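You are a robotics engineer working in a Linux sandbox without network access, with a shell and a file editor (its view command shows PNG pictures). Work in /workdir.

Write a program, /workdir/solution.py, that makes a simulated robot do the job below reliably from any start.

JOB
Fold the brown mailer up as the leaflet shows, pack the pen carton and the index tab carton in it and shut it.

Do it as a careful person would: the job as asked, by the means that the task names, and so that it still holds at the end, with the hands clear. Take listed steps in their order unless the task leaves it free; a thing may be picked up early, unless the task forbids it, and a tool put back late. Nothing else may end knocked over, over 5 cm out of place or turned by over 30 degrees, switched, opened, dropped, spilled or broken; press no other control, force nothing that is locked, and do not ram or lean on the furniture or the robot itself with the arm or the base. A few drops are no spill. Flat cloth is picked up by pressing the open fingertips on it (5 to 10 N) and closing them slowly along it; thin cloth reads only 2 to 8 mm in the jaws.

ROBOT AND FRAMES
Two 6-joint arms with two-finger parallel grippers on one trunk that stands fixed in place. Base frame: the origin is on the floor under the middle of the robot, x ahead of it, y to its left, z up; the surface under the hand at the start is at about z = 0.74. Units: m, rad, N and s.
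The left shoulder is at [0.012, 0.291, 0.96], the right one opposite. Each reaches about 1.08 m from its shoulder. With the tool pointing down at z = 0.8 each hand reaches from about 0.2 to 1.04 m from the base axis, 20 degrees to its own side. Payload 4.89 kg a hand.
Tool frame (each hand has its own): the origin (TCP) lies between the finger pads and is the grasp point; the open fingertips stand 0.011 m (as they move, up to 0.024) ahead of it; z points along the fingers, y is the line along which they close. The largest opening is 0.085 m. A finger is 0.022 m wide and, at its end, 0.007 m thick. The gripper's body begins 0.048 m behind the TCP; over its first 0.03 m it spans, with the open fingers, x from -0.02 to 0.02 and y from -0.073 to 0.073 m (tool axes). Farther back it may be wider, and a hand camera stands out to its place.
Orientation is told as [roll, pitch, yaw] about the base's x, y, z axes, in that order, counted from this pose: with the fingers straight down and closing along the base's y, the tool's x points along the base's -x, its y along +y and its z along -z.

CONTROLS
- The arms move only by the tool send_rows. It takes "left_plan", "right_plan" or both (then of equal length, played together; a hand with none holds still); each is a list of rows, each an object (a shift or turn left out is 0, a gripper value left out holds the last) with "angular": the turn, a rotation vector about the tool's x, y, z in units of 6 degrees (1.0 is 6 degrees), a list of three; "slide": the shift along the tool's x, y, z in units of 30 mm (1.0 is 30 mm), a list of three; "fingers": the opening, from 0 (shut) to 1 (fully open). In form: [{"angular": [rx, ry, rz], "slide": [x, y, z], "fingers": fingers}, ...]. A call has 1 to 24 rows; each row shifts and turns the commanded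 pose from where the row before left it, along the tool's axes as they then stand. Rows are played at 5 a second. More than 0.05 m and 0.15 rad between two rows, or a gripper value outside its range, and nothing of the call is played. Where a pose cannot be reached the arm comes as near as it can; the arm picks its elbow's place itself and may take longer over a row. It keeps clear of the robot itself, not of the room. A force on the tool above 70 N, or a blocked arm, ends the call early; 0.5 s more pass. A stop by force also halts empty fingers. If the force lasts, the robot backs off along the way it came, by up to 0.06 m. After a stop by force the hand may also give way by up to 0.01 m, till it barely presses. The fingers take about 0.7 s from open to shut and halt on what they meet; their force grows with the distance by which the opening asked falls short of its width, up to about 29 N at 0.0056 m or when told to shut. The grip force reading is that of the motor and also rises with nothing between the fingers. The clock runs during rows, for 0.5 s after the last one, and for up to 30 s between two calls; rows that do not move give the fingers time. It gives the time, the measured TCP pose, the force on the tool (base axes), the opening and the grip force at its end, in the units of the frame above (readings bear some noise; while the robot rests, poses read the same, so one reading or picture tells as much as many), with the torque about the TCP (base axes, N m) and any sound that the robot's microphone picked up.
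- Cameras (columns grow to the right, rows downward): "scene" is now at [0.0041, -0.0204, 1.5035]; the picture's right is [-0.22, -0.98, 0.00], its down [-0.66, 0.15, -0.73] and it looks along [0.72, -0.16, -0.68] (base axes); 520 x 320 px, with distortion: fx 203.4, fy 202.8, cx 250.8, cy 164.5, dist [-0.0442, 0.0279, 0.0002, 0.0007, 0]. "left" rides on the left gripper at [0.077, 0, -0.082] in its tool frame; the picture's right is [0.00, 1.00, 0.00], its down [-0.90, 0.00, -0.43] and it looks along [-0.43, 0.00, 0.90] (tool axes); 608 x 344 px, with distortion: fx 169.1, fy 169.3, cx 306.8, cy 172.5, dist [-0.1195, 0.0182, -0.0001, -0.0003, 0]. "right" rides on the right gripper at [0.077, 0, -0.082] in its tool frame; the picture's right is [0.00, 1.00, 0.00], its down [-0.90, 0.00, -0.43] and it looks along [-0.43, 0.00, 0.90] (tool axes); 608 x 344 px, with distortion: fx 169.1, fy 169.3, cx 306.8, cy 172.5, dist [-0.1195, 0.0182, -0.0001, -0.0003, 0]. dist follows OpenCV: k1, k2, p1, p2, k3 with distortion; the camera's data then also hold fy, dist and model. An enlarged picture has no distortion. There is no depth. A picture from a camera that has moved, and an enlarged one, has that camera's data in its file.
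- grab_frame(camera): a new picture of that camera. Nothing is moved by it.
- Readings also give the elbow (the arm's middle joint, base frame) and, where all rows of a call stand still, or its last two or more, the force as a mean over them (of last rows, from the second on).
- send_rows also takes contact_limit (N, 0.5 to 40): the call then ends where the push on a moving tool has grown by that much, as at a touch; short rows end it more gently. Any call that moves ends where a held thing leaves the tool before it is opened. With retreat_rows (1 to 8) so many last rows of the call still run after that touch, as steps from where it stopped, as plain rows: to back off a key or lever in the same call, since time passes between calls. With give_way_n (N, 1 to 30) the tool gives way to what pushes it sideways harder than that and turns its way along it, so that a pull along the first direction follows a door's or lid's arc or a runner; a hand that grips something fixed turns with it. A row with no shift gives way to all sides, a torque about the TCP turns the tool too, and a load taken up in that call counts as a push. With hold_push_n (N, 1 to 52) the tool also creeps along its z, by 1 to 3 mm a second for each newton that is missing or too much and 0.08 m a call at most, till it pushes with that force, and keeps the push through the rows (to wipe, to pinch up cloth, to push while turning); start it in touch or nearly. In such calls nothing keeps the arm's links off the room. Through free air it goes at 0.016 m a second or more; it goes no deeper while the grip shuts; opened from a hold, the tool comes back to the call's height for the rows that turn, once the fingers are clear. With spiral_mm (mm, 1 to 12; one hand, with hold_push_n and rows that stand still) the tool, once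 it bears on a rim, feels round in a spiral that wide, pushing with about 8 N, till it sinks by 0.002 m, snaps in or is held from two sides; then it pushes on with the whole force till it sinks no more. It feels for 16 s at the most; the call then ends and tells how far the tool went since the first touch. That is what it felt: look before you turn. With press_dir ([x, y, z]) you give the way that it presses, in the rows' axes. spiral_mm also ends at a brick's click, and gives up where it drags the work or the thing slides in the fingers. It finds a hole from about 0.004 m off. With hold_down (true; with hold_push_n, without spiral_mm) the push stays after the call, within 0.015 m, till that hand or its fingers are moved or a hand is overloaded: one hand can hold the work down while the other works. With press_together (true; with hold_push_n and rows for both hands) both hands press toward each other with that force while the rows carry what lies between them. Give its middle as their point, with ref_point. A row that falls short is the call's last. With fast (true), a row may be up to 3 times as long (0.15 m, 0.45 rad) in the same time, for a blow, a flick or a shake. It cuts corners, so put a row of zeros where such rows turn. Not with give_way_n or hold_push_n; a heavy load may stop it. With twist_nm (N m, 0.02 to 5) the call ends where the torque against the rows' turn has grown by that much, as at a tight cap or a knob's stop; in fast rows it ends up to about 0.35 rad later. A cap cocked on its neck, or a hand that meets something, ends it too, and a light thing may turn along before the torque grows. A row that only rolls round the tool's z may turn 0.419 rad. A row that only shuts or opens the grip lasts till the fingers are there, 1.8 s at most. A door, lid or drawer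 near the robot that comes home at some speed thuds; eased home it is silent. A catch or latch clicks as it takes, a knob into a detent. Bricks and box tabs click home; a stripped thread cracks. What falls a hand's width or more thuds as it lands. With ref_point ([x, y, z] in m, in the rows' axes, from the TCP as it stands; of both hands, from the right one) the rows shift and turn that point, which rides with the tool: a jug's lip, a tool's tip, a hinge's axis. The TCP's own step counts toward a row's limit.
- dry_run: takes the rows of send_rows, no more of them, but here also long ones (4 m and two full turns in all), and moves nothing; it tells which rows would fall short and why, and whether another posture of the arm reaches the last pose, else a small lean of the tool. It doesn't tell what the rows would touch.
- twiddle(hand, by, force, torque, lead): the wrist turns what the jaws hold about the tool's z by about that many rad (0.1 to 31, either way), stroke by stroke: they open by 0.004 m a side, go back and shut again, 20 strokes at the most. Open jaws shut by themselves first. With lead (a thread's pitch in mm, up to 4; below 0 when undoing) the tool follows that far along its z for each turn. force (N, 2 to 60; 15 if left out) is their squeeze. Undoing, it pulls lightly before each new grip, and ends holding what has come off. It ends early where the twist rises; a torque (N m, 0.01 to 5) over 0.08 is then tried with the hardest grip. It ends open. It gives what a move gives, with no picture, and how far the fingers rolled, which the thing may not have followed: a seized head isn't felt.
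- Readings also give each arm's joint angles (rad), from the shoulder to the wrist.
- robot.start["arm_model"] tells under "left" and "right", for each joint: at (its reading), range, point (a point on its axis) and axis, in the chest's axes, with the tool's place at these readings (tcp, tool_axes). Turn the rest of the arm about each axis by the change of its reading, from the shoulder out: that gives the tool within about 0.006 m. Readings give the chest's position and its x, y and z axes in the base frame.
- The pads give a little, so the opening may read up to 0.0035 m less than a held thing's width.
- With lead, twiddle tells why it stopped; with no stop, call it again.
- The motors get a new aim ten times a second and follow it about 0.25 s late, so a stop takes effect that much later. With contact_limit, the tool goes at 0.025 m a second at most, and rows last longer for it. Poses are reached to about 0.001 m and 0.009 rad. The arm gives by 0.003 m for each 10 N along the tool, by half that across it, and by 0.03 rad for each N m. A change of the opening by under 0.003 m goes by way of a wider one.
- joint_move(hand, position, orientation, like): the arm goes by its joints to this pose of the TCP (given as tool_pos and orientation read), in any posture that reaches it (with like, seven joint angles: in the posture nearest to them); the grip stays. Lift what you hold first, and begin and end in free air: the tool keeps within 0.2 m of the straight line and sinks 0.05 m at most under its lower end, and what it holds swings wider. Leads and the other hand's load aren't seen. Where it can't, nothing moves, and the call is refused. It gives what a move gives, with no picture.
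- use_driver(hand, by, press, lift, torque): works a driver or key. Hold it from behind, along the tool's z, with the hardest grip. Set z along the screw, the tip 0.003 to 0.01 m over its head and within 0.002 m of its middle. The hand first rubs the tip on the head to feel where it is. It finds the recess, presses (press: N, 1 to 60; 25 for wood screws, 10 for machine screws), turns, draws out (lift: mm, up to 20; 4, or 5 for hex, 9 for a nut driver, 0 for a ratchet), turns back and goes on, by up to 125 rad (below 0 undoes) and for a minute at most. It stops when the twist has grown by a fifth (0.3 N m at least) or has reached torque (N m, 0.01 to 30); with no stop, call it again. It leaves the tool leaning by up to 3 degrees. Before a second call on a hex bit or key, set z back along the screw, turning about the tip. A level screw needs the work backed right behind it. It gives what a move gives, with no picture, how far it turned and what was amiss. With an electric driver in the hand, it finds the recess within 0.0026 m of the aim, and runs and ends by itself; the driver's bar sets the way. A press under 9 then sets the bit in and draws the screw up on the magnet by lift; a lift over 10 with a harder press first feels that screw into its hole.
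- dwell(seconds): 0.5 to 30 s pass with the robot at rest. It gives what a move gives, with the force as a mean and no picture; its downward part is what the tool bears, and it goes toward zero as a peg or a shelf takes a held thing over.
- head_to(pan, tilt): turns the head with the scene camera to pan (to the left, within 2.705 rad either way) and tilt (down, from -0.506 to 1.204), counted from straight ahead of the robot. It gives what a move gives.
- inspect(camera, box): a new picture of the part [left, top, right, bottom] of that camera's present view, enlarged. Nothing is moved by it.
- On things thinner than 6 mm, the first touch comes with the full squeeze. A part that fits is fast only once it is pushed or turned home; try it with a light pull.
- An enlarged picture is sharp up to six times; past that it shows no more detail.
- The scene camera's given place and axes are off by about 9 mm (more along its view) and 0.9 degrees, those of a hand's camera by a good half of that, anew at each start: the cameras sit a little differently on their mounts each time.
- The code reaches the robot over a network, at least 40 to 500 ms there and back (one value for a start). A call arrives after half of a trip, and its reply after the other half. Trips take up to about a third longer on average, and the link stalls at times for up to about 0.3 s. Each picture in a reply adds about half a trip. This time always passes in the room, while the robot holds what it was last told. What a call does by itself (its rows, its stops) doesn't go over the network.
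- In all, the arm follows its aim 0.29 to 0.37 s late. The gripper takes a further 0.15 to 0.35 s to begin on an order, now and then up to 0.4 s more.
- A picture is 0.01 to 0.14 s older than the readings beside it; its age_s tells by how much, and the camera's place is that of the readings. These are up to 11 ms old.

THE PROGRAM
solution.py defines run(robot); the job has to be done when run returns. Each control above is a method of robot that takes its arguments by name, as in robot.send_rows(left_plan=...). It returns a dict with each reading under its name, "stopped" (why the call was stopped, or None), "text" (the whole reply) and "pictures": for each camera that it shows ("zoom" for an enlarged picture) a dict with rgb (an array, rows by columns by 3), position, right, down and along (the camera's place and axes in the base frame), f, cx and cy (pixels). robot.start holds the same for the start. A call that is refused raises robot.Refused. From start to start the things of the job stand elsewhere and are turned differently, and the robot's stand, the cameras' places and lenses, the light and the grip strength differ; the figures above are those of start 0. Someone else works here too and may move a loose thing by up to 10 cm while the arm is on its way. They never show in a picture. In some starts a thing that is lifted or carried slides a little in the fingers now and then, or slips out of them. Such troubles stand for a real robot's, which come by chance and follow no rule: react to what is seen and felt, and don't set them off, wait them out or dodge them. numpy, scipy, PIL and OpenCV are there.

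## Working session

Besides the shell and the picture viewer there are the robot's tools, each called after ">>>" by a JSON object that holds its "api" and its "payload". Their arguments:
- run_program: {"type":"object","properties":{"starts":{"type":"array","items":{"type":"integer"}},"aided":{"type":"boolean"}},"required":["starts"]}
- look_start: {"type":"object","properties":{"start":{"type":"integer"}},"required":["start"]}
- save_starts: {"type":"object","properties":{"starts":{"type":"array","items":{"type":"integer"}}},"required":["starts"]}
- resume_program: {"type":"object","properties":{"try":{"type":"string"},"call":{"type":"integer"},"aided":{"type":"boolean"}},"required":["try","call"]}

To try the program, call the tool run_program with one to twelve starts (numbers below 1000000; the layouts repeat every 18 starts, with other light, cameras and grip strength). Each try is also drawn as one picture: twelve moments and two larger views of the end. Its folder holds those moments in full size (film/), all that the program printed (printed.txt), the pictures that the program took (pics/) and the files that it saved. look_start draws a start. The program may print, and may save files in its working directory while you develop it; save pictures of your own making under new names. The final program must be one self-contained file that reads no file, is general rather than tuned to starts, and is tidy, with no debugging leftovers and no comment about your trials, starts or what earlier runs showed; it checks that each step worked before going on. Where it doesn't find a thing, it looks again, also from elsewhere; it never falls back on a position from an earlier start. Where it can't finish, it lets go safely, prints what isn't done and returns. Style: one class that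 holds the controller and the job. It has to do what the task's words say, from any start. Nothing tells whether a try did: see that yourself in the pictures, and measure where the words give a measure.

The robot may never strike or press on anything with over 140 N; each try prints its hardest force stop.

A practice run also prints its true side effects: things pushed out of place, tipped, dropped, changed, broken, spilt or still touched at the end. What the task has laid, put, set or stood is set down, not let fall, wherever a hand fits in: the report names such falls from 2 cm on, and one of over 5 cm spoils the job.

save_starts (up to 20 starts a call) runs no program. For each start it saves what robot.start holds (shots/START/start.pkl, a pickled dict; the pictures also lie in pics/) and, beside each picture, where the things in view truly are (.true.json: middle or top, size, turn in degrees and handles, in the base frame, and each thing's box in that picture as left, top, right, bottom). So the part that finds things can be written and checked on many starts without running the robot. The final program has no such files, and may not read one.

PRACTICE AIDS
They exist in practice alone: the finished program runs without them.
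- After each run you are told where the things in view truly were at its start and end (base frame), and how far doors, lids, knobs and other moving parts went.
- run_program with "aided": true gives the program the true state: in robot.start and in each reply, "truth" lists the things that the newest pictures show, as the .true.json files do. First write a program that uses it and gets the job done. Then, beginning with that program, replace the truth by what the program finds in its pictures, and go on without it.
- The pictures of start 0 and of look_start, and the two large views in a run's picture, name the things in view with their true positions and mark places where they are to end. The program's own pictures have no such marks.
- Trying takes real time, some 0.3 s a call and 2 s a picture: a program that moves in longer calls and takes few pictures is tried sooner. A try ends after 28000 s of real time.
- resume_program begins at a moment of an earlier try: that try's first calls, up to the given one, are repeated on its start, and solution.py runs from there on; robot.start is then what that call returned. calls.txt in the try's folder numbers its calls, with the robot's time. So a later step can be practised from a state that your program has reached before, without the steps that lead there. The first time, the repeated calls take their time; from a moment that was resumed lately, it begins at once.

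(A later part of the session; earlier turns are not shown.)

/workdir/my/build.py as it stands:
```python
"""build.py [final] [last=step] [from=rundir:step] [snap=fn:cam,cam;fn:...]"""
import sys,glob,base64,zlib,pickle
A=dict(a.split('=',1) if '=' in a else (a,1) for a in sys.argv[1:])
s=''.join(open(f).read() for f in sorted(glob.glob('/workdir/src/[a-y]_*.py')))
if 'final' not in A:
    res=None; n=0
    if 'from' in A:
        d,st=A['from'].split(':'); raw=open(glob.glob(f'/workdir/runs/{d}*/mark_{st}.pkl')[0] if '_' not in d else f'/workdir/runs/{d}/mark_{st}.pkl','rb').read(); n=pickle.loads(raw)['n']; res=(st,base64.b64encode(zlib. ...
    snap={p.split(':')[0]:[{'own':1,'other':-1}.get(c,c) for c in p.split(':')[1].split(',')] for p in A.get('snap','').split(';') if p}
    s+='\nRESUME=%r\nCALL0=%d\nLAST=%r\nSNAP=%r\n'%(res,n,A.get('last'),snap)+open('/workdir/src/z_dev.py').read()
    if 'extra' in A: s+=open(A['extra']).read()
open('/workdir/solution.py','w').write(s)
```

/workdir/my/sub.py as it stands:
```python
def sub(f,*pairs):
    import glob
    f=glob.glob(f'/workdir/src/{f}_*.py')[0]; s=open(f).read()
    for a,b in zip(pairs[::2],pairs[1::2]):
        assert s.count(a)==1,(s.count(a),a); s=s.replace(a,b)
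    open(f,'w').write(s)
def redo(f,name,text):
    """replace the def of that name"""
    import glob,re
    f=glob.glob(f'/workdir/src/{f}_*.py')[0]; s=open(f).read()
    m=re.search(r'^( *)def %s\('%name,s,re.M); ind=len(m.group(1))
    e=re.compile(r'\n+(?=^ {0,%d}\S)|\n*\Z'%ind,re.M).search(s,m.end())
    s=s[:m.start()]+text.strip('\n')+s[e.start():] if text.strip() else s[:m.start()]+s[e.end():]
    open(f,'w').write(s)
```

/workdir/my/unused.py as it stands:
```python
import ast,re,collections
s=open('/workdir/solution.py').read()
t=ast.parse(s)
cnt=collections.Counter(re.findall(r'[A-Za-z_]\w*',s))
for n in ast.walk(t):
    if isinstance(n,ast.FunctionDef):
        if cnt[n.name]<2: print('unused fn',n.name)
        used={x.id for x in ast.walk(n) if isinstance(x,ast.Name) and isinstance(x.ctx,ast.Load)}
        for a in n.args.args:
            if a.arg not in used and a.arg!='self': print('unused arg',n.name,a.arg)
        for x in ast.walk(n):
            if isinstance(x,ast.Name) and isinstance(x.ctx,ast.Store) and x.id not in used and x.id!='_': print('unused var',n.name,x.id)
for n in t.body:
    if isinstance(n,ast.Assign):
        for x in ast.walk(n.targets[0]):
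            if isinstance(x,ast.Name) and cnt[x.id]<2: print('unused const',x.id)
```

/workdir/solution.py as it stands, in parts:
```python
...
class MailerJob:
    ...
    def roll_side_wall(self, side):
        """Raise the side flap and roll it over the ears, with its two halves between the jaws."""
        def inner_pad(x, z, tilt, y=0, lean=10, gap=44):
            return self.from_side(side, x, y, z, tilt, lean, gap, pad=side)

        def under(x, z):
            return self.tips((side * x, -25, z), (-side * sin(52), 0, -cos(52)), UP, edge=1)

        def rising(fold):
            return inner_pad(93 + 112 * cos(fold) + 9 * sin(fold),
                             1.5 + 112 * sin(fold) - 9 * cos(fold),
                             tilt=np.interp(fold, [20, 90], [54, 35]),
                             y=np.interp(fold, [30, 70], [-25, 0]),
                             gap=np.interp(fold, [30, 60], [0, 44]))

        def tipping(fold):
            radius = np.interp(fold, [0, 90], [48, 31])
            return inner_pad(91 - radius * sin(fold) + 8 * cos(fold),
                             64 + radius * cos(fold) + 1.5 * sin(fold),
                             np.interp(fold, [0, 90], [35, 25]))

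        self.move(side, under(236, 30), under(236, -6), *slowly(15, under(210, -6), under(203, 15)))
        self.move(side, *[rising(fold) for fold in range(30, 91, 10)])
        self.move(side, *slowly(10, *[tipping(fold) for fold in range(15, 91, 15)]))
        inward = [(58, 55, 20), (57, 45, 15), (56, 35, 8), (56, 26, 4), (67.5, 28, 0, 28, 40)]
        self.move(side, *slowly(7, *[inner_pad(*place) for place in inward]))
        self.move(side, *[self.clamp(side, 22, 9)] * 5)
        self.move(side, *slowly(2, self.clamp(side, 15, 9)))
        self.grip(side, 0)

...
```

>>> {"api": "resume_program", "payload": {"try": "061_start47", "call": 175, "aided": true}}

```text
start 47: the program ran to its end; ended at 301 s after 22 calls; force stops 0; side effects: order box right side is still touched; order box right roll is still touched; order box right inner is still touched; picture: runs/065_start47/film.png
truly, at the start (base frame, m): brown mailer middle [0.783, -0.419, 0.741], turned -51.0 degrees; pen carton middle [0.778, -0.088, 0.749], turned 3.0 degrees; brown mailer inside top [0.786, -0.416, 0.743], turned -51.0 degrees; index tab carton middle [0.933, -0.111, 0.749], turned 23.0 degrees; figure six block middle [0.68, 0.082, 0.765], turned -93.0 degrees; brown mailer left front ear middle [0.647, -0.382, 0.741], turned to -0.0 degrees (shut 90.0, open 0.0); brown mailer front wall middle [0.718, -0.472, 0.741], turned to 0.0 degrees (shut 90.0, open 0.0); figure two block middle [0.67, 0.172, 0.765], turned -84.0 degrees; brown mailer left outer wall middle [0.705, -0.322, 0.741], turned to -0.0 degrees (shut 90.0, open 0.0); brown mailer left wall top middle [0.684, -0.296, 0.741], turned to 0.0 degrees (shut 90.0, open 0.0); brown mailer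 left inner wall middle [0.663, -0.27, 0.741], turned to 0.0 degrees (shut 90.0, open 0.0); figure three block middle [0.79, 0.057, 0.765], turned -85.0 degrees; brown mailer right front ear middle [0.79, -0.559, 0.741], turned to -0.0 degrees (shut 90.0, open 0.0); brown mailer left back ear middle [0.776, -0.278, 0.741], turned to 0.0 degrees (shut 90.0, open 0.0); word block middle [0.67, 0.282, 0.765], turned -92.0 degrees; brown mailer back wall middle [0.849, -0.365, 0.741], turned to -0.0 degrees (shut 90.0, open 0.0)
truly, at the end (base frame, m): brown mailer middle [0.621, -0.367, 0.742], turned -72.0 degrees; pen carton middle [0.778, -0.088, 0.749], turned 3.0 degrees; brown mailer inside top [0.624, -0.366, 0.744], turned -72.0 degrees; index tab carton middle [0.933, -0.111, 0.749], turned 23.0 degrees; brown mailer right inner wall middle [0.647, -0.449, 0.775], turned to 99.0 degrees (shut 90.0, open 0.0); brown mailer right outer wall middle [0.649, -0.456, 0.773], turned to 89.7 degrees (shut 90.0, open 0.0); brown mailer right back ear middle [0.679, -0.443, 0.773], turned to 89.5 degrees (shut 90.0, open 0.0); brown mailer right wall top middle [0.648, -0.452, 0.804], turned to 81.4 degrees (shut 90.0, open 0.0); brown mailer right front ear middle [0.618, -0.462, 0.773], turned to 89.5 degrees (shut 90.0, open 0.0); brown mailer right lid wing middle [0.711, -0.447, 0.856], turned to 0.1 degrees (shut 90.0, open 0.0); brown mailer back wall middle [0.674, -0.349, 0.773], turned to 86.0 degrees (shut 90.0, open 0.0); brown mailer front wall middle [0.568, -0.383, 0.772], turned to 87.5 degrees (shut 90.0, open 0.0); brown mailer lid middle [0.679, -0.347, 0.855], turned to 0.1 degrees (shut 90.0, open 0.0); brown mailer left lid wing middle [0.647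, -0.248, 0.855], turned to 0.0 degrees (shut 90.0, open 0.0); brown mailer left wall top middle [0.593, -0.28, 0.803], turned to 80.0 degrees (shut 90.0, open 0.0); brown mailer left outer wall middle [0.592, -0.278, 0.772], turned to 89.6 degrees (shut 90.0, open 0.0)
truly, parts that move: brown mailer left front ear turns from 90 (shut) to 0 (open) degrees: -0 at the start, -0 to 155.2 on the way, 89.6 at the end; brown mailer front wall turns from 90 (shut) to 0 (open) degrees: 0 at the start, -0.4 to 103.1 on the way, 87.5 at the end; brown mailer left outer wall turns from 90 (shut) to 0 (open) degrees: -0 at the start, -0 to 90.3 on the way, 89.6 at the end; brown mailer left wall top turns from 90 (shut) to 0 (open) degrees: 0 at the start, 0 to 97.8 on the way, 80 at the end; brown mailer left inner wall turns from 90 (shut) to 0 (open) degrees: 0 at the start, 0 to 109.9 on the way, 100.2 at the end; brown mailer right front ear turns from 90 (shut) to 0 (open) degrees: -0 at the start, -0 to 159.1 on the way, 89.5 at the end; brown mailer left back ear turns from 90 (shut) to 0 (open) degrees: 0 at the start, -43.6 to 163.3 on the way, 89.6 at the end; brown mailer back wall turns from 90 (shut) to 0 (open) degrees: -0 at the start, -0.2 to 150.7 on the way, 86 at the end
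```

```bash
cd /workdir && cat runs/065_start47/log.txt | cut -c1-170
```

```text
[-0.01271212  0.85874777 -0.04471255]
[2 274s] press_side_wall_home:1294 L e-0,-2,17 F28 w18 R F5 w10 riw=99 row=90 liw=92 low=89 rbe=90 lwt=78 lbe=89 rwt=81 rfe=90 lfe=89 PEN(778,-88,3) IND(933,-111,23) 
[4 276s] press_side_wall_home:1294 L e-1,-1,16 F28 w14 liw=105 lwt=70 
[6 277s] press_side_wall_home:1294 L e-1,-1,19 F36 w13  
[9 285s] press_side_wall_home:1299 L F1 w10 liw=110 
[11 290s] press_side_wall_home:1301 L F3 w10  
[13 292s] press_side_wall_home:1294 L e1,-0,9 F14 w10  
[15 294s] press_side_wall_home:1294 L e1,-1,14 F23 w10 liw=105 lwt=75 
[17 295s] press_side_wall_home:1294 L e1,-1,18 F32 w10 liw=100 lwt=80 heard: click, click 
[19 296s] press_side_wall_home:1299 L F1 w10  
[21 298s] let_go:1313 L F1 w35  
[22 300s] let_go:1314 L F1 w0 bw=86 fw=88 
```

```bash
cd /workdir && PYTHONPATH=my python - <<'E'
from sub import *
sub('d','''        """Raise the side flap and roll it over the ears, with its two halves between the jaws."""
''','''        """Raise the side flap, roll it over the ears and squeeze its two halves together."""
''')
E
python my/build.py final && awk 'length>100' solution.py; python my/unused.py; python -m pyflakes solution.py 2>/dev/null; python -c "import ast;ast.parse(open('solution.py').read())"; wc -l solution.py; cp solution.py solution_066.py; cp -r src src_bak66
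```

```text
unused var scan score
unused var scan score
unused fn __init__
1521 solution.py
```

>>> {"api": "run_program", "payload": {"starts": [44,48,49,50,51,52,53,54,55,56,57,65]}}

```text
start 44: the program ran to its end; ended at 651 s after 363 calls; force stops 0; side effects: none; picture: runs/066_start44/film.png
truly, at the start (base frame, m): brown mailer middle [0.789, -0.335, 0.741], turned -180.0 degrees; pen carton middle [0.721, -0.124, 0.749], turned -80.0 degrees; brown mailer inside top [0.789, -0.339, 0.743], turned -180.0 degrees; index tab carton middle [0.902, -0.12, 0.749], turned -4.0 degrees; figure six block middle [0.68, 0.132, 0.765], turned -93.0 degrees; figure two block middle [0.67, 0.222, 0.765], turned -84.0 degrees; brown mailer right lid wing middle [0.685, -0.503, 0.741], turned to 0.0 degrees (shut 90.0, open 0.0); brown mailer right back ear middle [0.675, -0.418, 0.741], turned to 0.0 degrees (shut 90.0, open 0.0); brown mailer right wall top middle [0.631, -0.335, 0.741], turned to -0.0 degrees (shut 90.0, open 0.0); brown mailer right outer wall middle [0.665, -0.335, 0.741], turned to -0.0 degrees (shut 90.0, open 0.0); brown mailer right inner wall middle [0.598, -0.335, 0.741], turned to -0.0 degrees (shut 90.0, open 0.0); figure three block middle [0.79, 0.107, 0.765], turned -85.0 degrees; brown mailer lid middle [0.789, -0.502, 0.741], turned to -0.0 degrees (shut 90.0, open 0.0); brown mailer back wall middle [0.789, -0.42, 0.741], turned to -0.0 degrees (shut 90.0, open 0.0); word block middle [0.67, 0.332, 0.765], turned -92.0 degrees; brown mailer tuck flap middle [0.789, -0.582, 0.741], turned to -0.0 degrees (shut 90.0, open 0.0)
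truly, at the end (base frame, m): brown mailer middle [0.645, -0.241, 0.741], turned -92.0 degrees; brown mailer right wall top middle [0.642, -0.331, 0.803], turned to 83.9 degrees (shut 90.0, open 0.0); brown mailer left wall top middle [0.648, -0.151, 0.803], turned to 79.9 degrees (shut 90.0, open 0.0); brown mailer right outer wall middle [0.641, -0.334, 0.772], turned to 89.6 degrees (shut 90.0, open 0.0); brown mailer left outer wall middle [0.648, -0.148, 0.772], turned to 89.6 degrees (shut 90.0, open 0.0); brown mailer right inner wall middle [0.642, -0.327, 0.773], turned to 95.4 degrees (shut 90.0, open 0.0); brown mailer right front ear middle [0.608, -0.33, 0.773], turned to 89.4 degrees (shut 90.0, open 0.0); brown mailer left inner wall middle [0.648, -0.155, 0.774], turned to 99.4 degrees (shut 90.0, open 0.0); brown mailer left front ear middle [0.614, -0.15, 0.773], turned to 89.4 degrees (shut 90.0, open 0.0); brown mailer left lid wing middle [0.648, -0.16, 0.778], turned to 91.3 degrees (shut 90.0, open 0.0); figure six block middle [0.68, 0.132, 0.765], turned -93.0 degrees; figure three block middle [0.79, 0.107, 0.765], turned -85.0 degrees; brown mailer lid middle [0.645, -0.241, 0.8], turned to 91.2 degrees (shut 90.0, open 0.0); brown mailer back wall middle [0.698, -0.243, 0.772], turned to 91.3 degrees (shut 90.0, open 0.0); brown mailer tuck flap middle [0.593, -0.239, 0.771], turned to 88.2 degrees (shut 90.0, open 0.0); brown mailer front wall middle [0.587, -0.239, 0.771], turned to 83.2 degrees (shut 90.0, open 0.0)
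truly, parts that move: brown mailer right lid wing turns from 90 (shut) to 0 (open) degrees: 0 at the start, -0.1 to 172 on the way, 91.2 at the end; brown mailer right back ear turns from 90 (shut) to 0 (open) degrees: 0 at the start, -27.9 to 156 on the way, 89.5 at the end; brown mailer right wall top turns from 90 (shut) to 0 (open) degrees: -0 at the start, -0 to 88 on the way, 83.9 at the end; brown mailer right outer wall turns from 90 (shut) to 0 (open) degrees: -0 at the start, -0 to 90.3 on the way, 89.6 at the end; brown mailer right inner wall turns from 90 (shut) to 0 (open) degrees: -0 at the start, -0 to 113.8 on the way, 95.4 at the end; brown mailer lid turns from 90 (shut) to 0 (open) degrees: -0 at the start, -1.4 to 91.3 on the way, 91.2 at the end; brown mailer back wall turns from 90 (shut) to 0 (open) degrees: -0 at the start, -0.1 to 146.7 on the way, 91.3 at the end; brown mailer tuck flap turns from 90 (shut) to 0 (open) degrees: -0 at the start, -0 to 110.6 on the way, 88.2 at the end

start 48: the program ran to its end; ended at 561 s after 342 calls; force stops 0; side effects: none; picture: runs/066_start48/film.png
truly, at the start (base frame, m): brown mailer middle [0.738, -0.421, 0.741], turned -85.0 degrees; pen carton middle [0.918, -0.195, 0.749], turned 3.0 degrees; brown mailer inside top [0.741, -0.421, 0.743], turned -85.0 degrees; index tab carton middle [0.843, -0.098, 0.749], turned -174.0 degrees; figure six block middle [0.68, 0.132, 0.765], turned -93.0 degrees; figure two block middle [0.67, 0.222, 0.765], turned -84.0 degrees; figure three block middle [0.79, 0.107, 0.765], turned -85.0 degrees; brown mailer front wall middle [0.654, -0.428, 0.741], turned to 0.0 degrees (shut 90.0, open 0.0); brown mailer right front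 ear middle [0.664, -0.541, 0.741], turned to -0.0 degrees (shut 90.0, open 0.0); brown mailer right outer wall middle [0.748, -0.545, 0.741], turned to -0.0 degrees (shut 90.0, open 0.0); grooved post middle [0.9, 0.099, 0.798], turned -180.0 degrees; brown mailer left front ear middle [0.645, -0.315, 0.741], turned to -0.0 degrees (shut 90.0, open 0.0); brown mailer right wall top middle [0.751, -0.578, 0.741], turned to 0.0 degrees (shut 90.0, open 0.0); grooved post middle [0.9, 0.151, 0.798], turned -180.0 degrees; brown mailer right inner wall middle [0.754, -0.611, 0.741], turned to 0.0 degrees (shut 90.0, open 0.0); word block middle [0.67, 0.332, 0.765], turned -92.0 degrees
truly, at the end (base frame, m): brown mailer middle [0.646, -0.244, 0.741], turned -92.0 degrees; brown mailer right wall top middle [0.643, -0.335, 0.803], turned to 82.2 degrees (shut 90.0, open 0.0); brown mailer left wall top middle [0.649, -0.154, 0.803], turned to 79.5 degrees (shut 90.0, open 0.0); brown mailer right outer wall middle [0.643, -0.338, 0.772], turned to 89.6 degrees (shut 90.0, open 0.0); brown mailer left outer wall middle [0.649, -0.151, 0.772], turned to 89.6 degrees (shut 90.0, open 0.0); brown mailer right inner wall middle [0.643, -0.331, 0.773], turned to 97.0 degrees (shut 90.0, open 0.0); brown mailer left inner wall middle [0.649, -0.158, 0.774], turned to 99.7 degrees (shut 90.0, open 0.0); brown mailer right front ear middle [0.609, -0.333, 0.773], turned to 89.4 degrees (shut 90.0, open 0.0); brown mailer left front ear middle [0.615, -0.153, 0.773], turned to 89.4 degrees (shut 90.0, open 0.0); brown mailer left lid wing middle [0.65, -0.163, 0.778], turned to 91.0 degrees (shut 90.0, open 0.0); figure six block middle [0.68, 0.132, 0.765], turned -93.0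 degrees; figure three block middle [0.79, 0.107, 0.765], turned -85.0 degrees; brown mailer lid middle [0.646, -0.244, 0.8], turned to 91.3 degrees (shut 90.0, open 0.0); brown mailer back wall middle [0.699, -0.246, 0.772], turned to 91.2 degrees (shut 90.0, open 0.0); brown mailer tuck flap middle [0.595, -0.243, 0.771], turned to 88.1 degrees (shut 90.0, open 0.0); brown mailer front wall middle [0.588, -0.243, 0.771], turned to 83.1 degrees (shut 90.0, open 0.0)
truly, parts that move: brown mailer front wall turns from 90 (shut) to 0 (open) degrees: 0 at the start, -0.6 to 103.9 on the way, 83.1 at the end; brown mailer right front ear turns from 90 (shut) to 0 (open) degrees: -0 at the start, -0 to 155.5 on the way, 89.4 at the end; brown mailer right outer wall turns from 90 (shut) to 0 (open) degrees: -0 at the start, -0 to 90.2 on the way, 89.6 at the end; brown mailer left front ear turns from 90 (shut) to 0 (open) degrees: -0 at the start, -0 to 159.3 on the way, 89.4 at the end; brown mailer right wall top turns from 90 (shut) to 0 (open) degrees: 0 at the start, 0 to 85.8 on the way, 82.2 at the end; brown mailer right inner wall turns from 90 (shut) to 0 (open) degrees: 0 at the start, 0 to 113.1 on the way, 97 at the end; brown mailer left back ear turns from 90 (shut) to 0 (open) degrees: 0 at the start, -27.9 to 163.5 on the way, 89.5 at the end; brown mailer back wall turns from 90 (shut) to 0 (open) degrees: -0 at the start, -0 to 147 on the way, 91.2 at the end

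start 49: the program ran to its end; ended at 648 s after 354 calls; force stops 0; side effects: none; picture: runs/066_start49/film.png
truly, at the start (base frame, m): brown mailer middle [0.749, -0.268, 0.741], turned -38.0 degrees; pen carton middle [0.692, 0.023, 0.749], turned -109.0 degrees; brown mailer inside top [0.751, -0.265, 0.743], turned -38.0 degrees; index tab carton middle [0.867, 0.056, 0.749], turned -45.0 degrees; brown mailer left front ear middle [0.608, -0.265, 0.741], turned to -0.0 degrees (shut 90.0, open 0.0); brown mailer front wall middle [0.697, -0.335, 0.741], turned to 0.0 degrees (shut 90.0, open 0.0); figure six block middle [0.68, 0.182, 0.765], turned -93.0 degrees; figure two block middle [0.67, 0.272, 0.765], turned -84.0 degrees; brown mailer left outer wall middle [0.65, -0.193, 0.741], turned to -0.0 degrees (shut 90.0, open 0.0); brown mailer left wall top middle [0.624, -0.172, 0.741], turned to 0.0 degrees (shut 90.0, open 0.0); brown mailer left inner wall middle [0.597, -0.152, 0.741], turned to 0.0 degrees (shut 90.0, open 0.0); brown mailer right front ear middle [0.788, -0.404, 0.741], turned to -0.0 degrees (shut 90.0, open 0.0); brown mailer left back ear middle [0.709, -0.133, 0.741], turned to 0.0 degrees (shut 90.0, open 0.0); figure three block middle [0.79, 0.157, 0.765], turned -85.0 degrees; brown mailer back wall middle [0.8, -0.201, 0.741], turned to -0.0 degrees (shut 90.0, open 0.0); brown mailer right outer wall middle [0.847, -0.344, 0.741], turned to -0.0 degrees (shut 90.0, open 0.0)
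truly, at the end (base frame, m): brown mailer middle [0.645, -0.237, 0.741], turned -91.0 degrees; brown mailer right wall top middle [0.643, -0.328, 0.803], turned to 81.2 degrees (shut 90.0, open 0.0); brown mailer left wall top middle [0.646, -0.147, 0.803], turned to 82.3 degrees (shut 90.0, open 0.0); brown mailer right outer wall middle [0.643, -0.331, 0.772], turned to 89.6 degrees (shut 90.0, open 0.0); brown mailer left outer wall middle [0.646, -0.144, 0.772], turned to 89.6 degrees (shut 90.0, open 0.0); brown mailer right inner wall middle [0.643, -0.324, 0.774], turned to 98.1 degrees (shut 90.0, open 0.0); brown mailer right front ear middle [0.61, -0.327, 0.773], turned to 89.4 degrees (shut 90.0, open 0.0); brown mailer left inner wall middle [0.646, -0.151, 0.773], turned to 97.0 degrees (shut 90.0, open 0.0); brown mailer left front ear middle [0.613, -0.147, 0.773], turned to 89.4 degrees (shut 90.0, open 0.0); brown mailer left lid wing middle [0.647, -0.156, 0.778], turned to 90.7 degrees (shut 90.0, open 0.0); brown mailer lid middle [0.645, -0.237, 0.8], turned to 91.3 degrees (shut 90.0, open 0.0); figure six block middle [0.68, 0.182, 0.765], turned -93.0 degrees; brown mailer back wall middle [0.698, -0.238, 0.772], turned to 91.2 degrees (shut 90.0, open 0.0); brown mailer tuck flap middle [0.593, -0.237, 0.771], turned to 88.2 degrees (shut 90.0, open 0.0); brown mailer front wall middle [0.587, -0.236, 0.772], turned to 83.5 degrees (shut 90.0, open 0.0); figure three block middle [0.79, 0.157, 0.765], turned -85.0 degrees
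truly, parts that move: brown mailer left front ear turns from 90 (shut) to 0 (open) degrees: -0 at the start, -0 to 154 on the way, 89.4 at the end; brown mailer front wall turns from 90 (shut) to 0 (open) degrees: 0 at the start, -0.2 to 102.9 on the way, 83.5 at the end; brown mailer left outer wall turns from 90 (shut) to 0 (open) degrees: -0 at the start, -0 to 90.4 on the way, 89.6 at the end; brown mailer left wall top turns from 90 (shut) to 0 (open) degrees: 0 at the start, 0 to 92.9 on the way, 82.3 at the end; brown mailer left inner wall turns from 90 (shut) to 0 (open) degrees: 0 at the start, 0 to 98.5 on the way, 97 at the end; brown mailer right front ear turns from 90 (shut) to 0 (open) degrees: -0 at the start, -0 to 155.7 on the way, 89.4 at the end; brown mailer left back ear turns from 90 (shut) to 0 (open) degrees: 0 at the start, -27.9 to 166.4 on the way, 89.8 at the end; brown mailer back wall turns from 90 (shut) to 0 (open) degrees: -0 at the start, -0 to 146.8 on the way, 91.2 at the end

start 50: the program ran to its end; ended at 670 s after 392 calls; force stops 0; side effects: none; picture: runs/066_start50/film.png
truly, at the start (base frame, m): brown mailer middle [0.805, -0.462, 0.741], turned -63.0 degrees; pen carton middle [0.882, -0.02, 0.749], turned 100.0 degrees; brown mailer inside top [0.809, -0.46, 0.743], turned -63.0 degrees; index tab carton middle [0.963, -0.097, 0.749], turned -87.0 degrees; figure six block middle [0.78, 0.132, 0.765], turned -93.0 degrees; figure two block middle [0.77, 0.222, 0.765], turned -84.0 degrees; figure three block middle [0.89, 0.107, 0.765], turned -85.0 degrees; word block middle [0.77, 0.332, 0.765], turned -92.0 degrees; brown mailer left front ear middle [0.679, -0.399, 0.741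], turned to -0.0 degrees (shut 90.0, open 0.0); brown mailer front wall middle [0.731, -0.5, 0.741], turned to 0.0 degrees (shut 90.0, open 0.0); grooved post middle [1.0, 0.099, 0.798], turned -180.0 degrees; grooved post middle [1.0, 0.151, 0.798], turned -180.0 degrees; brown mailer left inner wall middle [0.718, -0.292, 0.741], turned to 0.0 degrees (shut 90.0, open 0.0); brown mailer left wall top middle [0.733, -0.321, 0.741], turned to 0.0 degrees (shut 90.0, open 0.0); brown mailer left outer wall middle [0.748, -0.352, 0.741], turned to -0.0 degrees (shut 90.0, open 0.0); post holder middle [1.0, 0.125, 0.755], turned -90.0 degrees
truly, at the end (base frame, m): brown mailer middle [0.746, -0.134, 0.741], turned -91.0 degrees; figure six block middle [0.78, 0.132, 0.765], turned -93.0 degrees; brown mailer right wall top middle [0.745, -0.224, 0.803], turned to 79.4 degrees (shut 90.0, open 0.0); brown mailer left wall top middle [0.748, -0.044, 0.803], turned to 78.8 degrees (shut 90.0, open 0.0); brown mailer right outer wall middle [0.745, -0.227, 0.772], turned to 89.6 degrees (shut 90.0, open 0.0); brown mailer left outer wall middle [0.748, -0.041, 0.772], turned to 89.6 degrees (shut 90.0, open 0.0); brown mailer right inner wall middle [0.745, -0.22, 0.774], turned to 99.8 degrees (shut 90.0, open 0.0); brown mailer right front ear middle [0.711, -0.224, 0.773], turned to 89.4 degrees (shut 90.0, open 0.0); brown mailer left inner wall middle [0.748, -0.048, 0.774], turned to 100.4 degrees (shut 90.0, open 0.0); brown mailer left front ear middle [0.714, -0.043, 0.773], turned to 89.4 degrees (shut 90.0, open 0.0); brown mailer left lid wing middle [0.748, -0.053, 0.778], turned to 92.4 degrees (shut 90.0, open 0.0); figure two block middle [0.77, 0.222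, 0.765], turned -84.0 degrees; figure three block middle [0.89, 0.107, 0.765], turned -85.0 degrees; brown mailer lid middle [0.746, -0.134, 0.8], turned to 91.2 degrees (shut 90.0, open 0.0); brown mailer back wall middle [0.8, -0.135, 0.772], turned to 91.2 degrees (shut 90.0, open 0.0); brown mailer tuck flap middle [0.695, -0.133, 0.771], turned to 88.1 degrees (shut 90.0, open 0.0)
truly, parts that move: brown mailer left front ear turns from 90 (shut) to 0 (open) degrees: -0 at the start, -0 to 153.7 on the way, 89.4 at the end; brown mailer front wall turns from 90 (shut) to 0 (open) degrees: 0 at the start, -0.4 to 102.2 on the way, 83 at the end; brown mailer left inner wall turns from 90 (shut) to 0 (open) degrees: 0 at the start, 0 to 110.2 on the way, 100.4 at the end; brown mailer left wall top turns from 90 (shut) to 0 (open) degrees: 0 at the start, 0 to 89.4 on the way, 78.8 at the end; brown mailer left outer wall turns from 90 (shut) to 0 (open) degrees: -0 at the start, -0 to 90.3 on the way, 89.6 at the end; brown mailer left back ear turns from 90 (shut) to 0 (open) degrees: 0 at the start, -27.9 to 164.9 on the way, 90.7 at the end; brown mailer left lid wing turns from 90 (shut) to 0 (open) degrees: 0 at the start, 0 to 172 on the way, 92.4 at the end; brown mailer back wall turns from 90 (shut) to 0 (open) degrees: -0 at the start, -0.1 to 146.7 on the way, 91.2 at the end

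start 51: the program ran to its end; ended at 588 s after 351 calls; force stops 0; side effects: none; picture: runs/066_start51/film.png
truly, at the start (base frame, m): brown mailer middle [0.764, -0.293, 0.741], turned -108.0 degrees; pen carton middle [0.763, 0.042, 0.749], turned -60.0 degrees; brown mailer inside top [0.768, -0.294, 0.743], turned -108.0 degrees; index tab carton middle [0.953, -0.076, 0.749], turned 137.0 degrees; brown mailer right front ear middle [0.65, -0.376, 0.741], turned to -0.0 degrees (shut 90.0, open 0.0); brown mailer front wall middle [0.684, -0.267, 0.741], turned to 0.0 degrees (shut 90.0, open 0.0); brown mailer right outer wall middle [0.726, -0.411, 0.741], turned to -0.0 degrees (shut 90.0, open 0.0); brown mailer right wall top middle [0.716, -0.443, 0.741], turned to 0.0 degrees (shut 90.0, open 0.0); brown mailer right inner wall middle [0.705, -0.475, 0.741], turned to 0.0 degrees (shut 90.0, open 0.0); figure six block middle [0.73, 0.182, 0.765], turned -93.0 degrees; brown mailer left front ear middle [0.719, -0.159, 0.741], turned to -0.0 degrees (shut 90.0, open 0.0); figure two block middle [0.72, 0.272, 0.765], turned -84.0 degrees; brown mailer right back ear middle [0.808, -0.426, 0.741], turned to 0.0 degrees (shut 90.0, open 0.0); brown mailer back wall middle [0.844, -0.318, 0.741], turned to -0.0 degrees (shut 90.0, open 0.0); brown mailer left outer wall middle [0.802, -0.175, 0.741], turned to -0.0 degrees (shut 90.0, open 0.0); figure three block middle [0.84, 0.157, 0.765], turned -85.0 degrees
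truly, at the end (base frame, m): brown mailer middle [0.698, -0.193, 0.741], turned -91.0 degrees; brown mailer right wall top middle [0.697, -0.283, 0.803], turned to 79.8 degrees (shut 90.0, open 0.0); brown mailer left wall top middle [0.699, -0.103, 0.803], turned to 78.2 degrees (shut 90.0, open 0.0); brown mailer right outer wall middle [0.697, -0.287, 0.772], turned to 89.6 degrees (shut 90.0, open 0.0); brown mailer left outer wall middle [0.699, -0.1, 0.772], turned to 89.6 degrees (shut 90.0, open 0.0); brown mailer right inner wall middle [0.697, -0.28, 0.774], turned to 99.4 degrees (shut 90.0, open 0.0); brown mailer left inner wall middle [0.699, -0.107, 0.774], turned to 101.0 degrees (shut 90.0, open 0.0); brown mailer left lid wing middle [0.707, -0.111, 0.778], turned to 90.0 degrees (shut 90.0, open 0.0); brown mailer left front ear middle [0.668, -0.103, 0.772], turned to 89.5 degrees (shut 90.0, open 0.0); figure six block middle [0.73, 0.182, 0.765], turned -93.0 degrees; figure three block middle [0.84, 0.157, 0.765], turned -85.0 degrees; brown mailer lid middle [0.705, -0.193, 0.8], turned to 97.6 degrees (shut 90.0, open 0.0); brown mailer tuck flap middle [0.65, -0.192, 0.771], turned to 81.2 degrees (shut 90.0, open 0.0); brown mailer back wall middle [0.755, -0.194, 0.772], turned to 84.8 degrees (shut 90.0, open 0.0); brown mailer front wall middle [0.643, -0.192, 0.772], turned to 87.5 degrees (shut 90.0, open 0.0); figure two block middle [0.72, 0.272, 0.765], turned -84.0 degrees
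truly, parts that move: brown mailer right front ear turns from 90 (shut) to 0 (open) degrees: -0 at the start, -0 to 153.4 on the way, 89.5 at the end; brown mailer front wall turns from 90 (shut) to 0 (open) degrees: 0 at the start, -0.4 to 102.4 on the way, 87.5 at the end; brown mailer right outer wall turns from 90 (shut) to 0 (open) degrees: -0 at the start, -0 to 90.2 on the way, 89.6 at the end; brown mailer right wall top turns from 90 (shut) to 0 (open) degrees: 0 at the start, 0 to 87.4 on the way, 79.8 at the end; brown mailer right inner wall turns from 90 (shut) to 0 (open) degrees: 0 at the start, 0 to 103.7 on the way, 99.4 at the end; brown mailer left front ear turns from 90 (shut) to 0 (open) degrees: -0 at the start, -0 to 150.8 on the way, 89.5 at the end; brown mailer right back ear turns from 90 (shut) to 0 (open) degrees: 0 at the start, -27.9 to 160.9 on the way, 89.4 at the end; brown mailer back wall turns from 90 (shut) to 0 (open) degrees: -0 at the start, -0.2 to 146.9 on the way, 84.8 at the end

start 52: the program ran to its end; ended at 573 s after 357 calls; force stops 0; side effects: none; picture: runs/066_start52/film.png
truly, at the start (base frame, m): brown mailer middle [0.784, -0.245, 0.741], turned -104.0 degrees; pen carton middle [0.759, 0.033, 0.749], turned -9.0 degrees; brown mailer inside top [0.788, -0.246, 0.743], turned -104.0 degrees; index tab carton middle [0.961, -0.063, 0.749], turned -114.0 degrees; brown mailer right front ear middle [0.676, -0.336, 0.741], turned to -0.0 degrees (shut 90.0, open 0.0); figure six block middle [0.73, 0.182, 0.765], turned -93.0 degrees; brown mailer right inner wall middle [0.738, -0.431, 0.741], turned to 0.0 degrees (shut 90.0, open 0.0); brown mailer right wall top middle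 [0.746, -0.399, 0.741], turned to 0.0 degrees (shut 90.0, open 0.0); brown mailer right outer wall middle [0.754, -0.366, 0.741], turned to -0.0 degrees (shut 90.0, open 0.0); figure two block middle [0.72, 0.272, 0.765], turned -84.0 degrees; brown mailer front wall middle [0.702, -0.225, 0.741], turned to 0.0 degrees (shut 90.0, open 0.0); brown mailer right back ear middle [0.837, -0.376, 0.741], turned to 0.0 degrees (shut 90.0, open 0.0); figure three block middle [0.84, 0.157, 0.765], turned -85.0 degrees; brown mailer left front ear middle [0.73, -0.115, 0.741], turned to -0.0 degrees (shut 90.0, open 0.0); word block middle [0.72, 0.382, 0.765], turned -92.0 degrees; brown mailer back wall middle [0.866, -0.266, 0.741], turned to -0.0 degrees (shut 90.0, open 0.0)
truly, at the end (base frame, m): brown mailer left wall top middle [0.698, -0.104, 0.803], turned to 82.9 degrees (shut 90.0, open 0.0); brown mailer right wall top middle [0.694, -0.285, 0.803], turned to 81.6 degrees (shut 90.0, open 0.0); brown mailer left outer wall middle [0.698, -0.101, 0.772], turned to 89.6 degrees (shut 90.0, open 0.0); brown mailer right outer wall middle [0.694, -0.288, 0.772], turned to 89.6 degrees (shut 90.0, open 0.0); brown mailer left inner wall middle [0.698, -0.108, 0.773], turned to 96.4 degrees (shut 90.0, open 0.0); brown mailer right inner wall middle [0.694, -0.281, 0.774], turned to 97.6 degrees (shut 90.0, open 0.0); brown mailer left lid wing middle [0.699, -0.113, 0.778], turned to 90.3 degrees (shut 90.0, open 0.0); brown mailer left front ear middle [0.666, -0.104, 0.772], turned to 89.4 degrees (shut 90.0, open 0.0); figure six block middle [0.73, 0.182, 0.765], turned -93.0 degrees; figure three block middle [0.84, 0.157, 0.765], turned -85.0 degrees;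 brown mailer lid middle [0.696, -0.195, 0.8], turned to 91.2 degrees (shut 90.0, open 0.0); brown mailer tuck flap middle [0.645, -0.193, 0.771], turned to 88.3 degrees (shut 90.0, open 0.0); brown mailer back wall middle [0.75, -0.196, 0.772], turned to 91.3 degrees (shut 90.0, open 0.0); brown mailer front wall middle [0.64, -0.193, 0.772], turned to 85.8 degrees (shut 90.0, open 0.0); figure two block middle [0.72, 0.272, 0.765], turned -84.0 degrees; grooved post middle [0.95, 0.149, 0.798], turned -180.0 degrees
truly, parts that move: brown mailer right front ear turns from 90 (shut) to 0 (open) degrees: -0 at the start, -0 to 159.2 on the way, 89.5 at the end; brown mailer right inner wall turns from 90 (shut) to 0 (open) degrees: 0 at the start, 0 to 109.9 on the way, 97.6 at the end; brown mailer right wall top turns from 90 (shut) to 0 (open) degrees: 0 at the start, 0 to 96.1 on the way, 81.6 at the end; brown mailer right outer wall turns from 90 (shut) to 0 (open) degrees: -0 at the start, -0 to 90.3 on the way, 89.6 at the end; brown mailer front wall turns from 90 (shut) to 0 (open) degrees: 0 at the start, -0.4 to 103.9 on the way, 85.8 at the end; brown mailer right back ear turns from 90 (shut) to 0 (open) degrees: 0 at the start, -38.4 to 155.8 on the way, 89.5 at the end; brown mailer left front ear turns from 90 (shut) to 0 (open) degrees: -0 at the start, -0 to 159.4 on the way, 89.4 at the end; brown mailer back wall turns from 90 (shut) to 0 (open) degrees: -0 at the start, -0.2 to 149.4 on the way, 91.3 at the end

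start 53: the program ran to its end; ended at 572 s after 337 calls; force stops 0; side effects: none; picture: runs/066_start53/film.png
truly, at the start (base frame, m): brown mailer middle [0.716, -0.26, 0.741], turned -92.0 degrees; pen carton middle [0.834, 0.023, 0.749], turned -108.0 degrees; brown mailer inside top [0.72, -0.26, 0.743], turned -92.0 degrees; index tab carton middle [0.974, 0.016, 0.749], turned -161.0 degrees; figure six block middle [0.73, 0.182, 0.765], turned -93.0 degrees; figure two block middle [0.72, 0.272, 0.765], turned -84.0 degrees; figure three block middle [0.84, 0.157, 0.765], turned -85.0 degrees; brown mailer right front ear middle [0.63, -0.371, 0.741], turned to -0.0 degrees (shut 90.0, open 0.0); brown mailer right inner wall middle [0.711, -0.451, 0.741], turned to 0.0 degrees (shut 90.0, open 0.0); brown mailer right wall top middle [0.712, -0.417, 0.741], turned to 0.0 degrees (shut 90.0, open 0.0); word block middle [0.72, 0.382, 0.765], turned -92.0 degrees; brown mailer right outer wall middle [0.713, -0.384, 0.741], turned to -0.0 degrees (shut 90.0, open 0.0); brown mailer left inner wall middle [0.721, -0.069, 0.741], turned to 0.0 degrees (shut 90.0, open 0.0); brown mailer left wall top middle [0.72, -0.102, 0.741], turned to 0.0 degrees (shut 90.0, open 0.0); brown mailer front wall middle [0.632, -0.257, 0.741], turned to -0.0 degrees (shut 90.0, open 0.0); grooved post middle [0.95, 0.149, 0.798], turned -180.0 degrees
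truly, at the end (base frame, m): brown mailer right wall top middle [0.693, -0.285, 0.803], turned to 79.6 degrees (shut 90.0, open 0.0); brown mailer left wall top middle [0.694, -0.105, 0.803], turned to 78.9 degrees (shut 90.0, open 0.0); brown mailer right outer wall middle [0.693, -0.289, 0.772], turned to 89.6 degrees (shut 90.0, open 0.0); brown mailer left outer wall middle [0.695, -0.102, 0.772], turned to 89.6 degrees (shut 90.0, open 0.0); brown mailer right inner wall middle [0.693, -0.282, 0.774], turned to 99.6 degrees (shut 90.0, open 0.0); brown mailer left inner wall middle [0.694, -0.109, 0.774], turned to 100.3 degrees (shut 90.0, open 0.0); brown mailer left lid wing middle [0.695, -0.113, 0.778], turned to 90.7 degrees (shut 90.0, open 0.0); brown mailer left front ear middle [0.663, -0.105, 0.772], turned to 89.5 degrees (shut 90.0, open 0.0); figure six block middle [0.73, 0.182, 0.765], turned -93.0 degrees; brown mailer lid middle [0.694, -0.195, 0.8], turned to 91.2 degrees (shut 90.0, open 0.0); figure three block middle [0.84, 0.157, 0.765], turned -85.0 degrees; brown mailer tuck flap middle [0.642, -0.195, 0.771], turned to 88.3 degrees (shut 90.0, open 0.0); brown mailer front wall middle [0.638, -0.195, 0.772], turned to 87.2 degrees (shut 90.0, open 0.0); brown mailer back wall middle [0.747, -0.196, 0.772], turned to 91.2 degrees (shut 90.0, open 0.0); figure two block middle [0.72, 0.272, 0.765], turned -84.0 degrees; grooved post middle [0.95, 0.149, 0.798], turned -180.0 degrees
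truly, parts that move: brown mailer right front ear turns from 90 (shut) to 0 (open) degrees: -0 at the start, -0 to 150.3 on the way, 89.5 at the end; brown mailer right inner wall turns from 90 (shut) to 0 (open) degrees: 0 at the start, 0 to 109.3 on the way, 99.6 at the end; brown mailer right wall top turns from 90 (shut) to 0 (open) degrees: 0 at the start, 0 to 88.3 on the way, 79.6 at the end; brown mailer right outer wall turns from 90 (shut) to 0 (open) degrees: -0 at the start, -0 to 90 on the way, 89.6 at the end; brown mailer left inner wall turns from 90 (shut) to 0 (open) degrees: 0 at the start, 0 to 109.5 on the way, 100.3 at the end; brown mailer left wall top turns from 90 (shut) to 0 (open) degrees: 0 at the start, 0 to 87.4 on the way, 78.9 at the end; brown mailer front wall turns from 90 (shut) to 0 (open) degrees: -0 at the start, -0.4 to 103.3 on the way, 87.2 at the end; brown mailer right back ear turns from 90 (shut) to 0 (open) degrees: 0 at the start, -19.6 to 162.1 on the way, 89.5 at the end

start 54: the program ran to its end; ended at 823 s after 466 calls; force stops 0; side effects: none; picture: runs/066_start54/film.png
truly, at the start (base frame, m): brown mailer middle [0.826, -0.365, 0.741], turned 74.0 degrees; pen carton middle [0.766, 0.045, 0.749], turned -124.0 degrees; brown mailer inside top [0.823, -0.364, 0.743], turned 74.0 degrees; index tab carton middle [0.954, -0.038, 0.749], turned -12.0 degrees; figure six block middle [0.73, 0.182, 0.765], turned -93.0 degrees; figure two block middle [0.72, 0.272, 0.765], turned -84.0 degrees; brown mailer left lid wing middle [0.636, -0.418, 0.741], turned to 0.0 degrees (shut 90.0, open 0.0); brown mailer tuck flap middle [0.59, -0.296, 0.741], turned to -0.0 degrees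 (shut 90.0, open 0.0); brown mailer lid middle [0.666, -0.318, 0.741], turned to -0.0 degrees (shut 90.0, open 0.0); brown mailer left back ear middle [0.715, -0.451, 0.741], turned to 0.0 degrees (shut 90.0, open 0.0); figure three block middle [0.84, 0.157, 0.765], turned -85.0 degrees; word block middle [0.72, 0.382, 0.765], turned -92.0 degrees; brown mailer back wall middle [0.745, -0.341, 0.741], turned to -0.0 degrees (shut 90.0, open 0.0); brown mailer left wall top middle [0.782, -0.517, 0.741], turned to 0.0 degrees (shut 90.0, open 0.0); brown mailer left inner wall middle [0.772, -0.549, 0.741], turned to 0.0 degrees (shut 90.0, open 0.0); brown mailer right lid wing middle [0.695, -0.218, 0.741], turned to 0.0 degrees (shut 90.0, open 0.0)
truly, at the end (base frame, m): brown mailer middle [0.695, -0.191, 0.741], turned -90.0 degrees; brown mailer right wall top middle [0.695, -0.281, 0.803], turned to 80.5 degrees (shut 90.0, open 0.0); brown mailer left wall top middle [0.696, -0.101, 0.803], turned to 79.2 degrees (shut 90.0, open 0.0); brown mailer right outer wall middle [0.695, -0.285, 0.772], turned to 89.6 degrees (shut 90.0, open 0.0); brown mailer left outer wall middle [0.696, -0.098, 0.772], turned to 89.6 degrees (shut 90.0, open 0.0); brown mailer right inner wall middle [0.695, -0.277, 0.774], turned to 98.7 degrees (shut 90.0, open 0.0); brown mailer left inner wall middle [0.696, -0.105, 0.774], turned to 100.0 degrees (shut 90.0, open 0.0); brown mailer left lid wing middle [0.697, -0.11, 0.778], turned to 91.6 degrees (shut 90.0, open 0.0); brown mailer left front ear middle [0.664, -0.101, 0.772], turned to 89.5 degrees (shut 90.0, open 0.0); figure six block middle [0.73, 0.182, 0.765], turned -93.0 degrees; figure three block middle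 [0.84, 0.157, 0.765], turned -85.0 degrees; brown mailer lid middle [0.696, -0.191, 0.8], turned to 91.2 degrees (shut 90.0, open 0.0); brown mailer back wall middle [0.749, -0.191, 0.772], turned to 91.2 degrees (shut 90.0, open 0.0); brown mailer tuck flap middle [0.644, -0.191, 0.771], turned to 88.3 degrees (shut 90.0, open 0.0); brown mailer front wall middle [0.64, -0.191, 0.772], turned to 87.1 degrees (shut 90.0, open 0.0); figure two block middle [0.72, 0.272, 0.765], turned -84.0 degrees
truly, parts that move: brown mailer left lid wing turns from 90 (shut) to 0 (open) degrees: 0 at the start, 0 to 172 on the way, 91.6 at the end; brown mailer tuck flap turns from 90 (shut) to 0 (open) degrees: -0 at the start, -0 to 106.6 on the way, 88.3 at the end; brown mailer lid turns from 90 (shut) to 0 (open) degrees: -0 at the start, -2.4 to 91.3 on the way, 91.2 at the end; brown mailer left back ear turns from 90 (shut) to 0 (open) degrees: 0 at the start, -27.9 to 168.1 on the way, 89.5 at the end; brown mailer back wall turns from 90 (shut) to 0 (open) degrees: -0 at the start, -0.1 to 146.9 on the way, 91.2 at the end; brown mailer left wall top turns from 90 (shut) to 0 (open) degrees: 0 at the start, 0 to 89.6 on the way, 79.2 at the end; brown mailer left inner wall turns from 90 (shut) to 0 (open) degrees: 0 at the start, 0 to 109.4 on the way, 100 at the end; brown mailer right lid wing turns from 90 (shut) to 0 (open) degrees: 0 at the start, -0.4 to 172 on the way, 90 at the end

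start 55: the program ran to its end; ended at 756 s after 376 calls; force stops 0; side effects: none; picture: runs/066_start55/film.png
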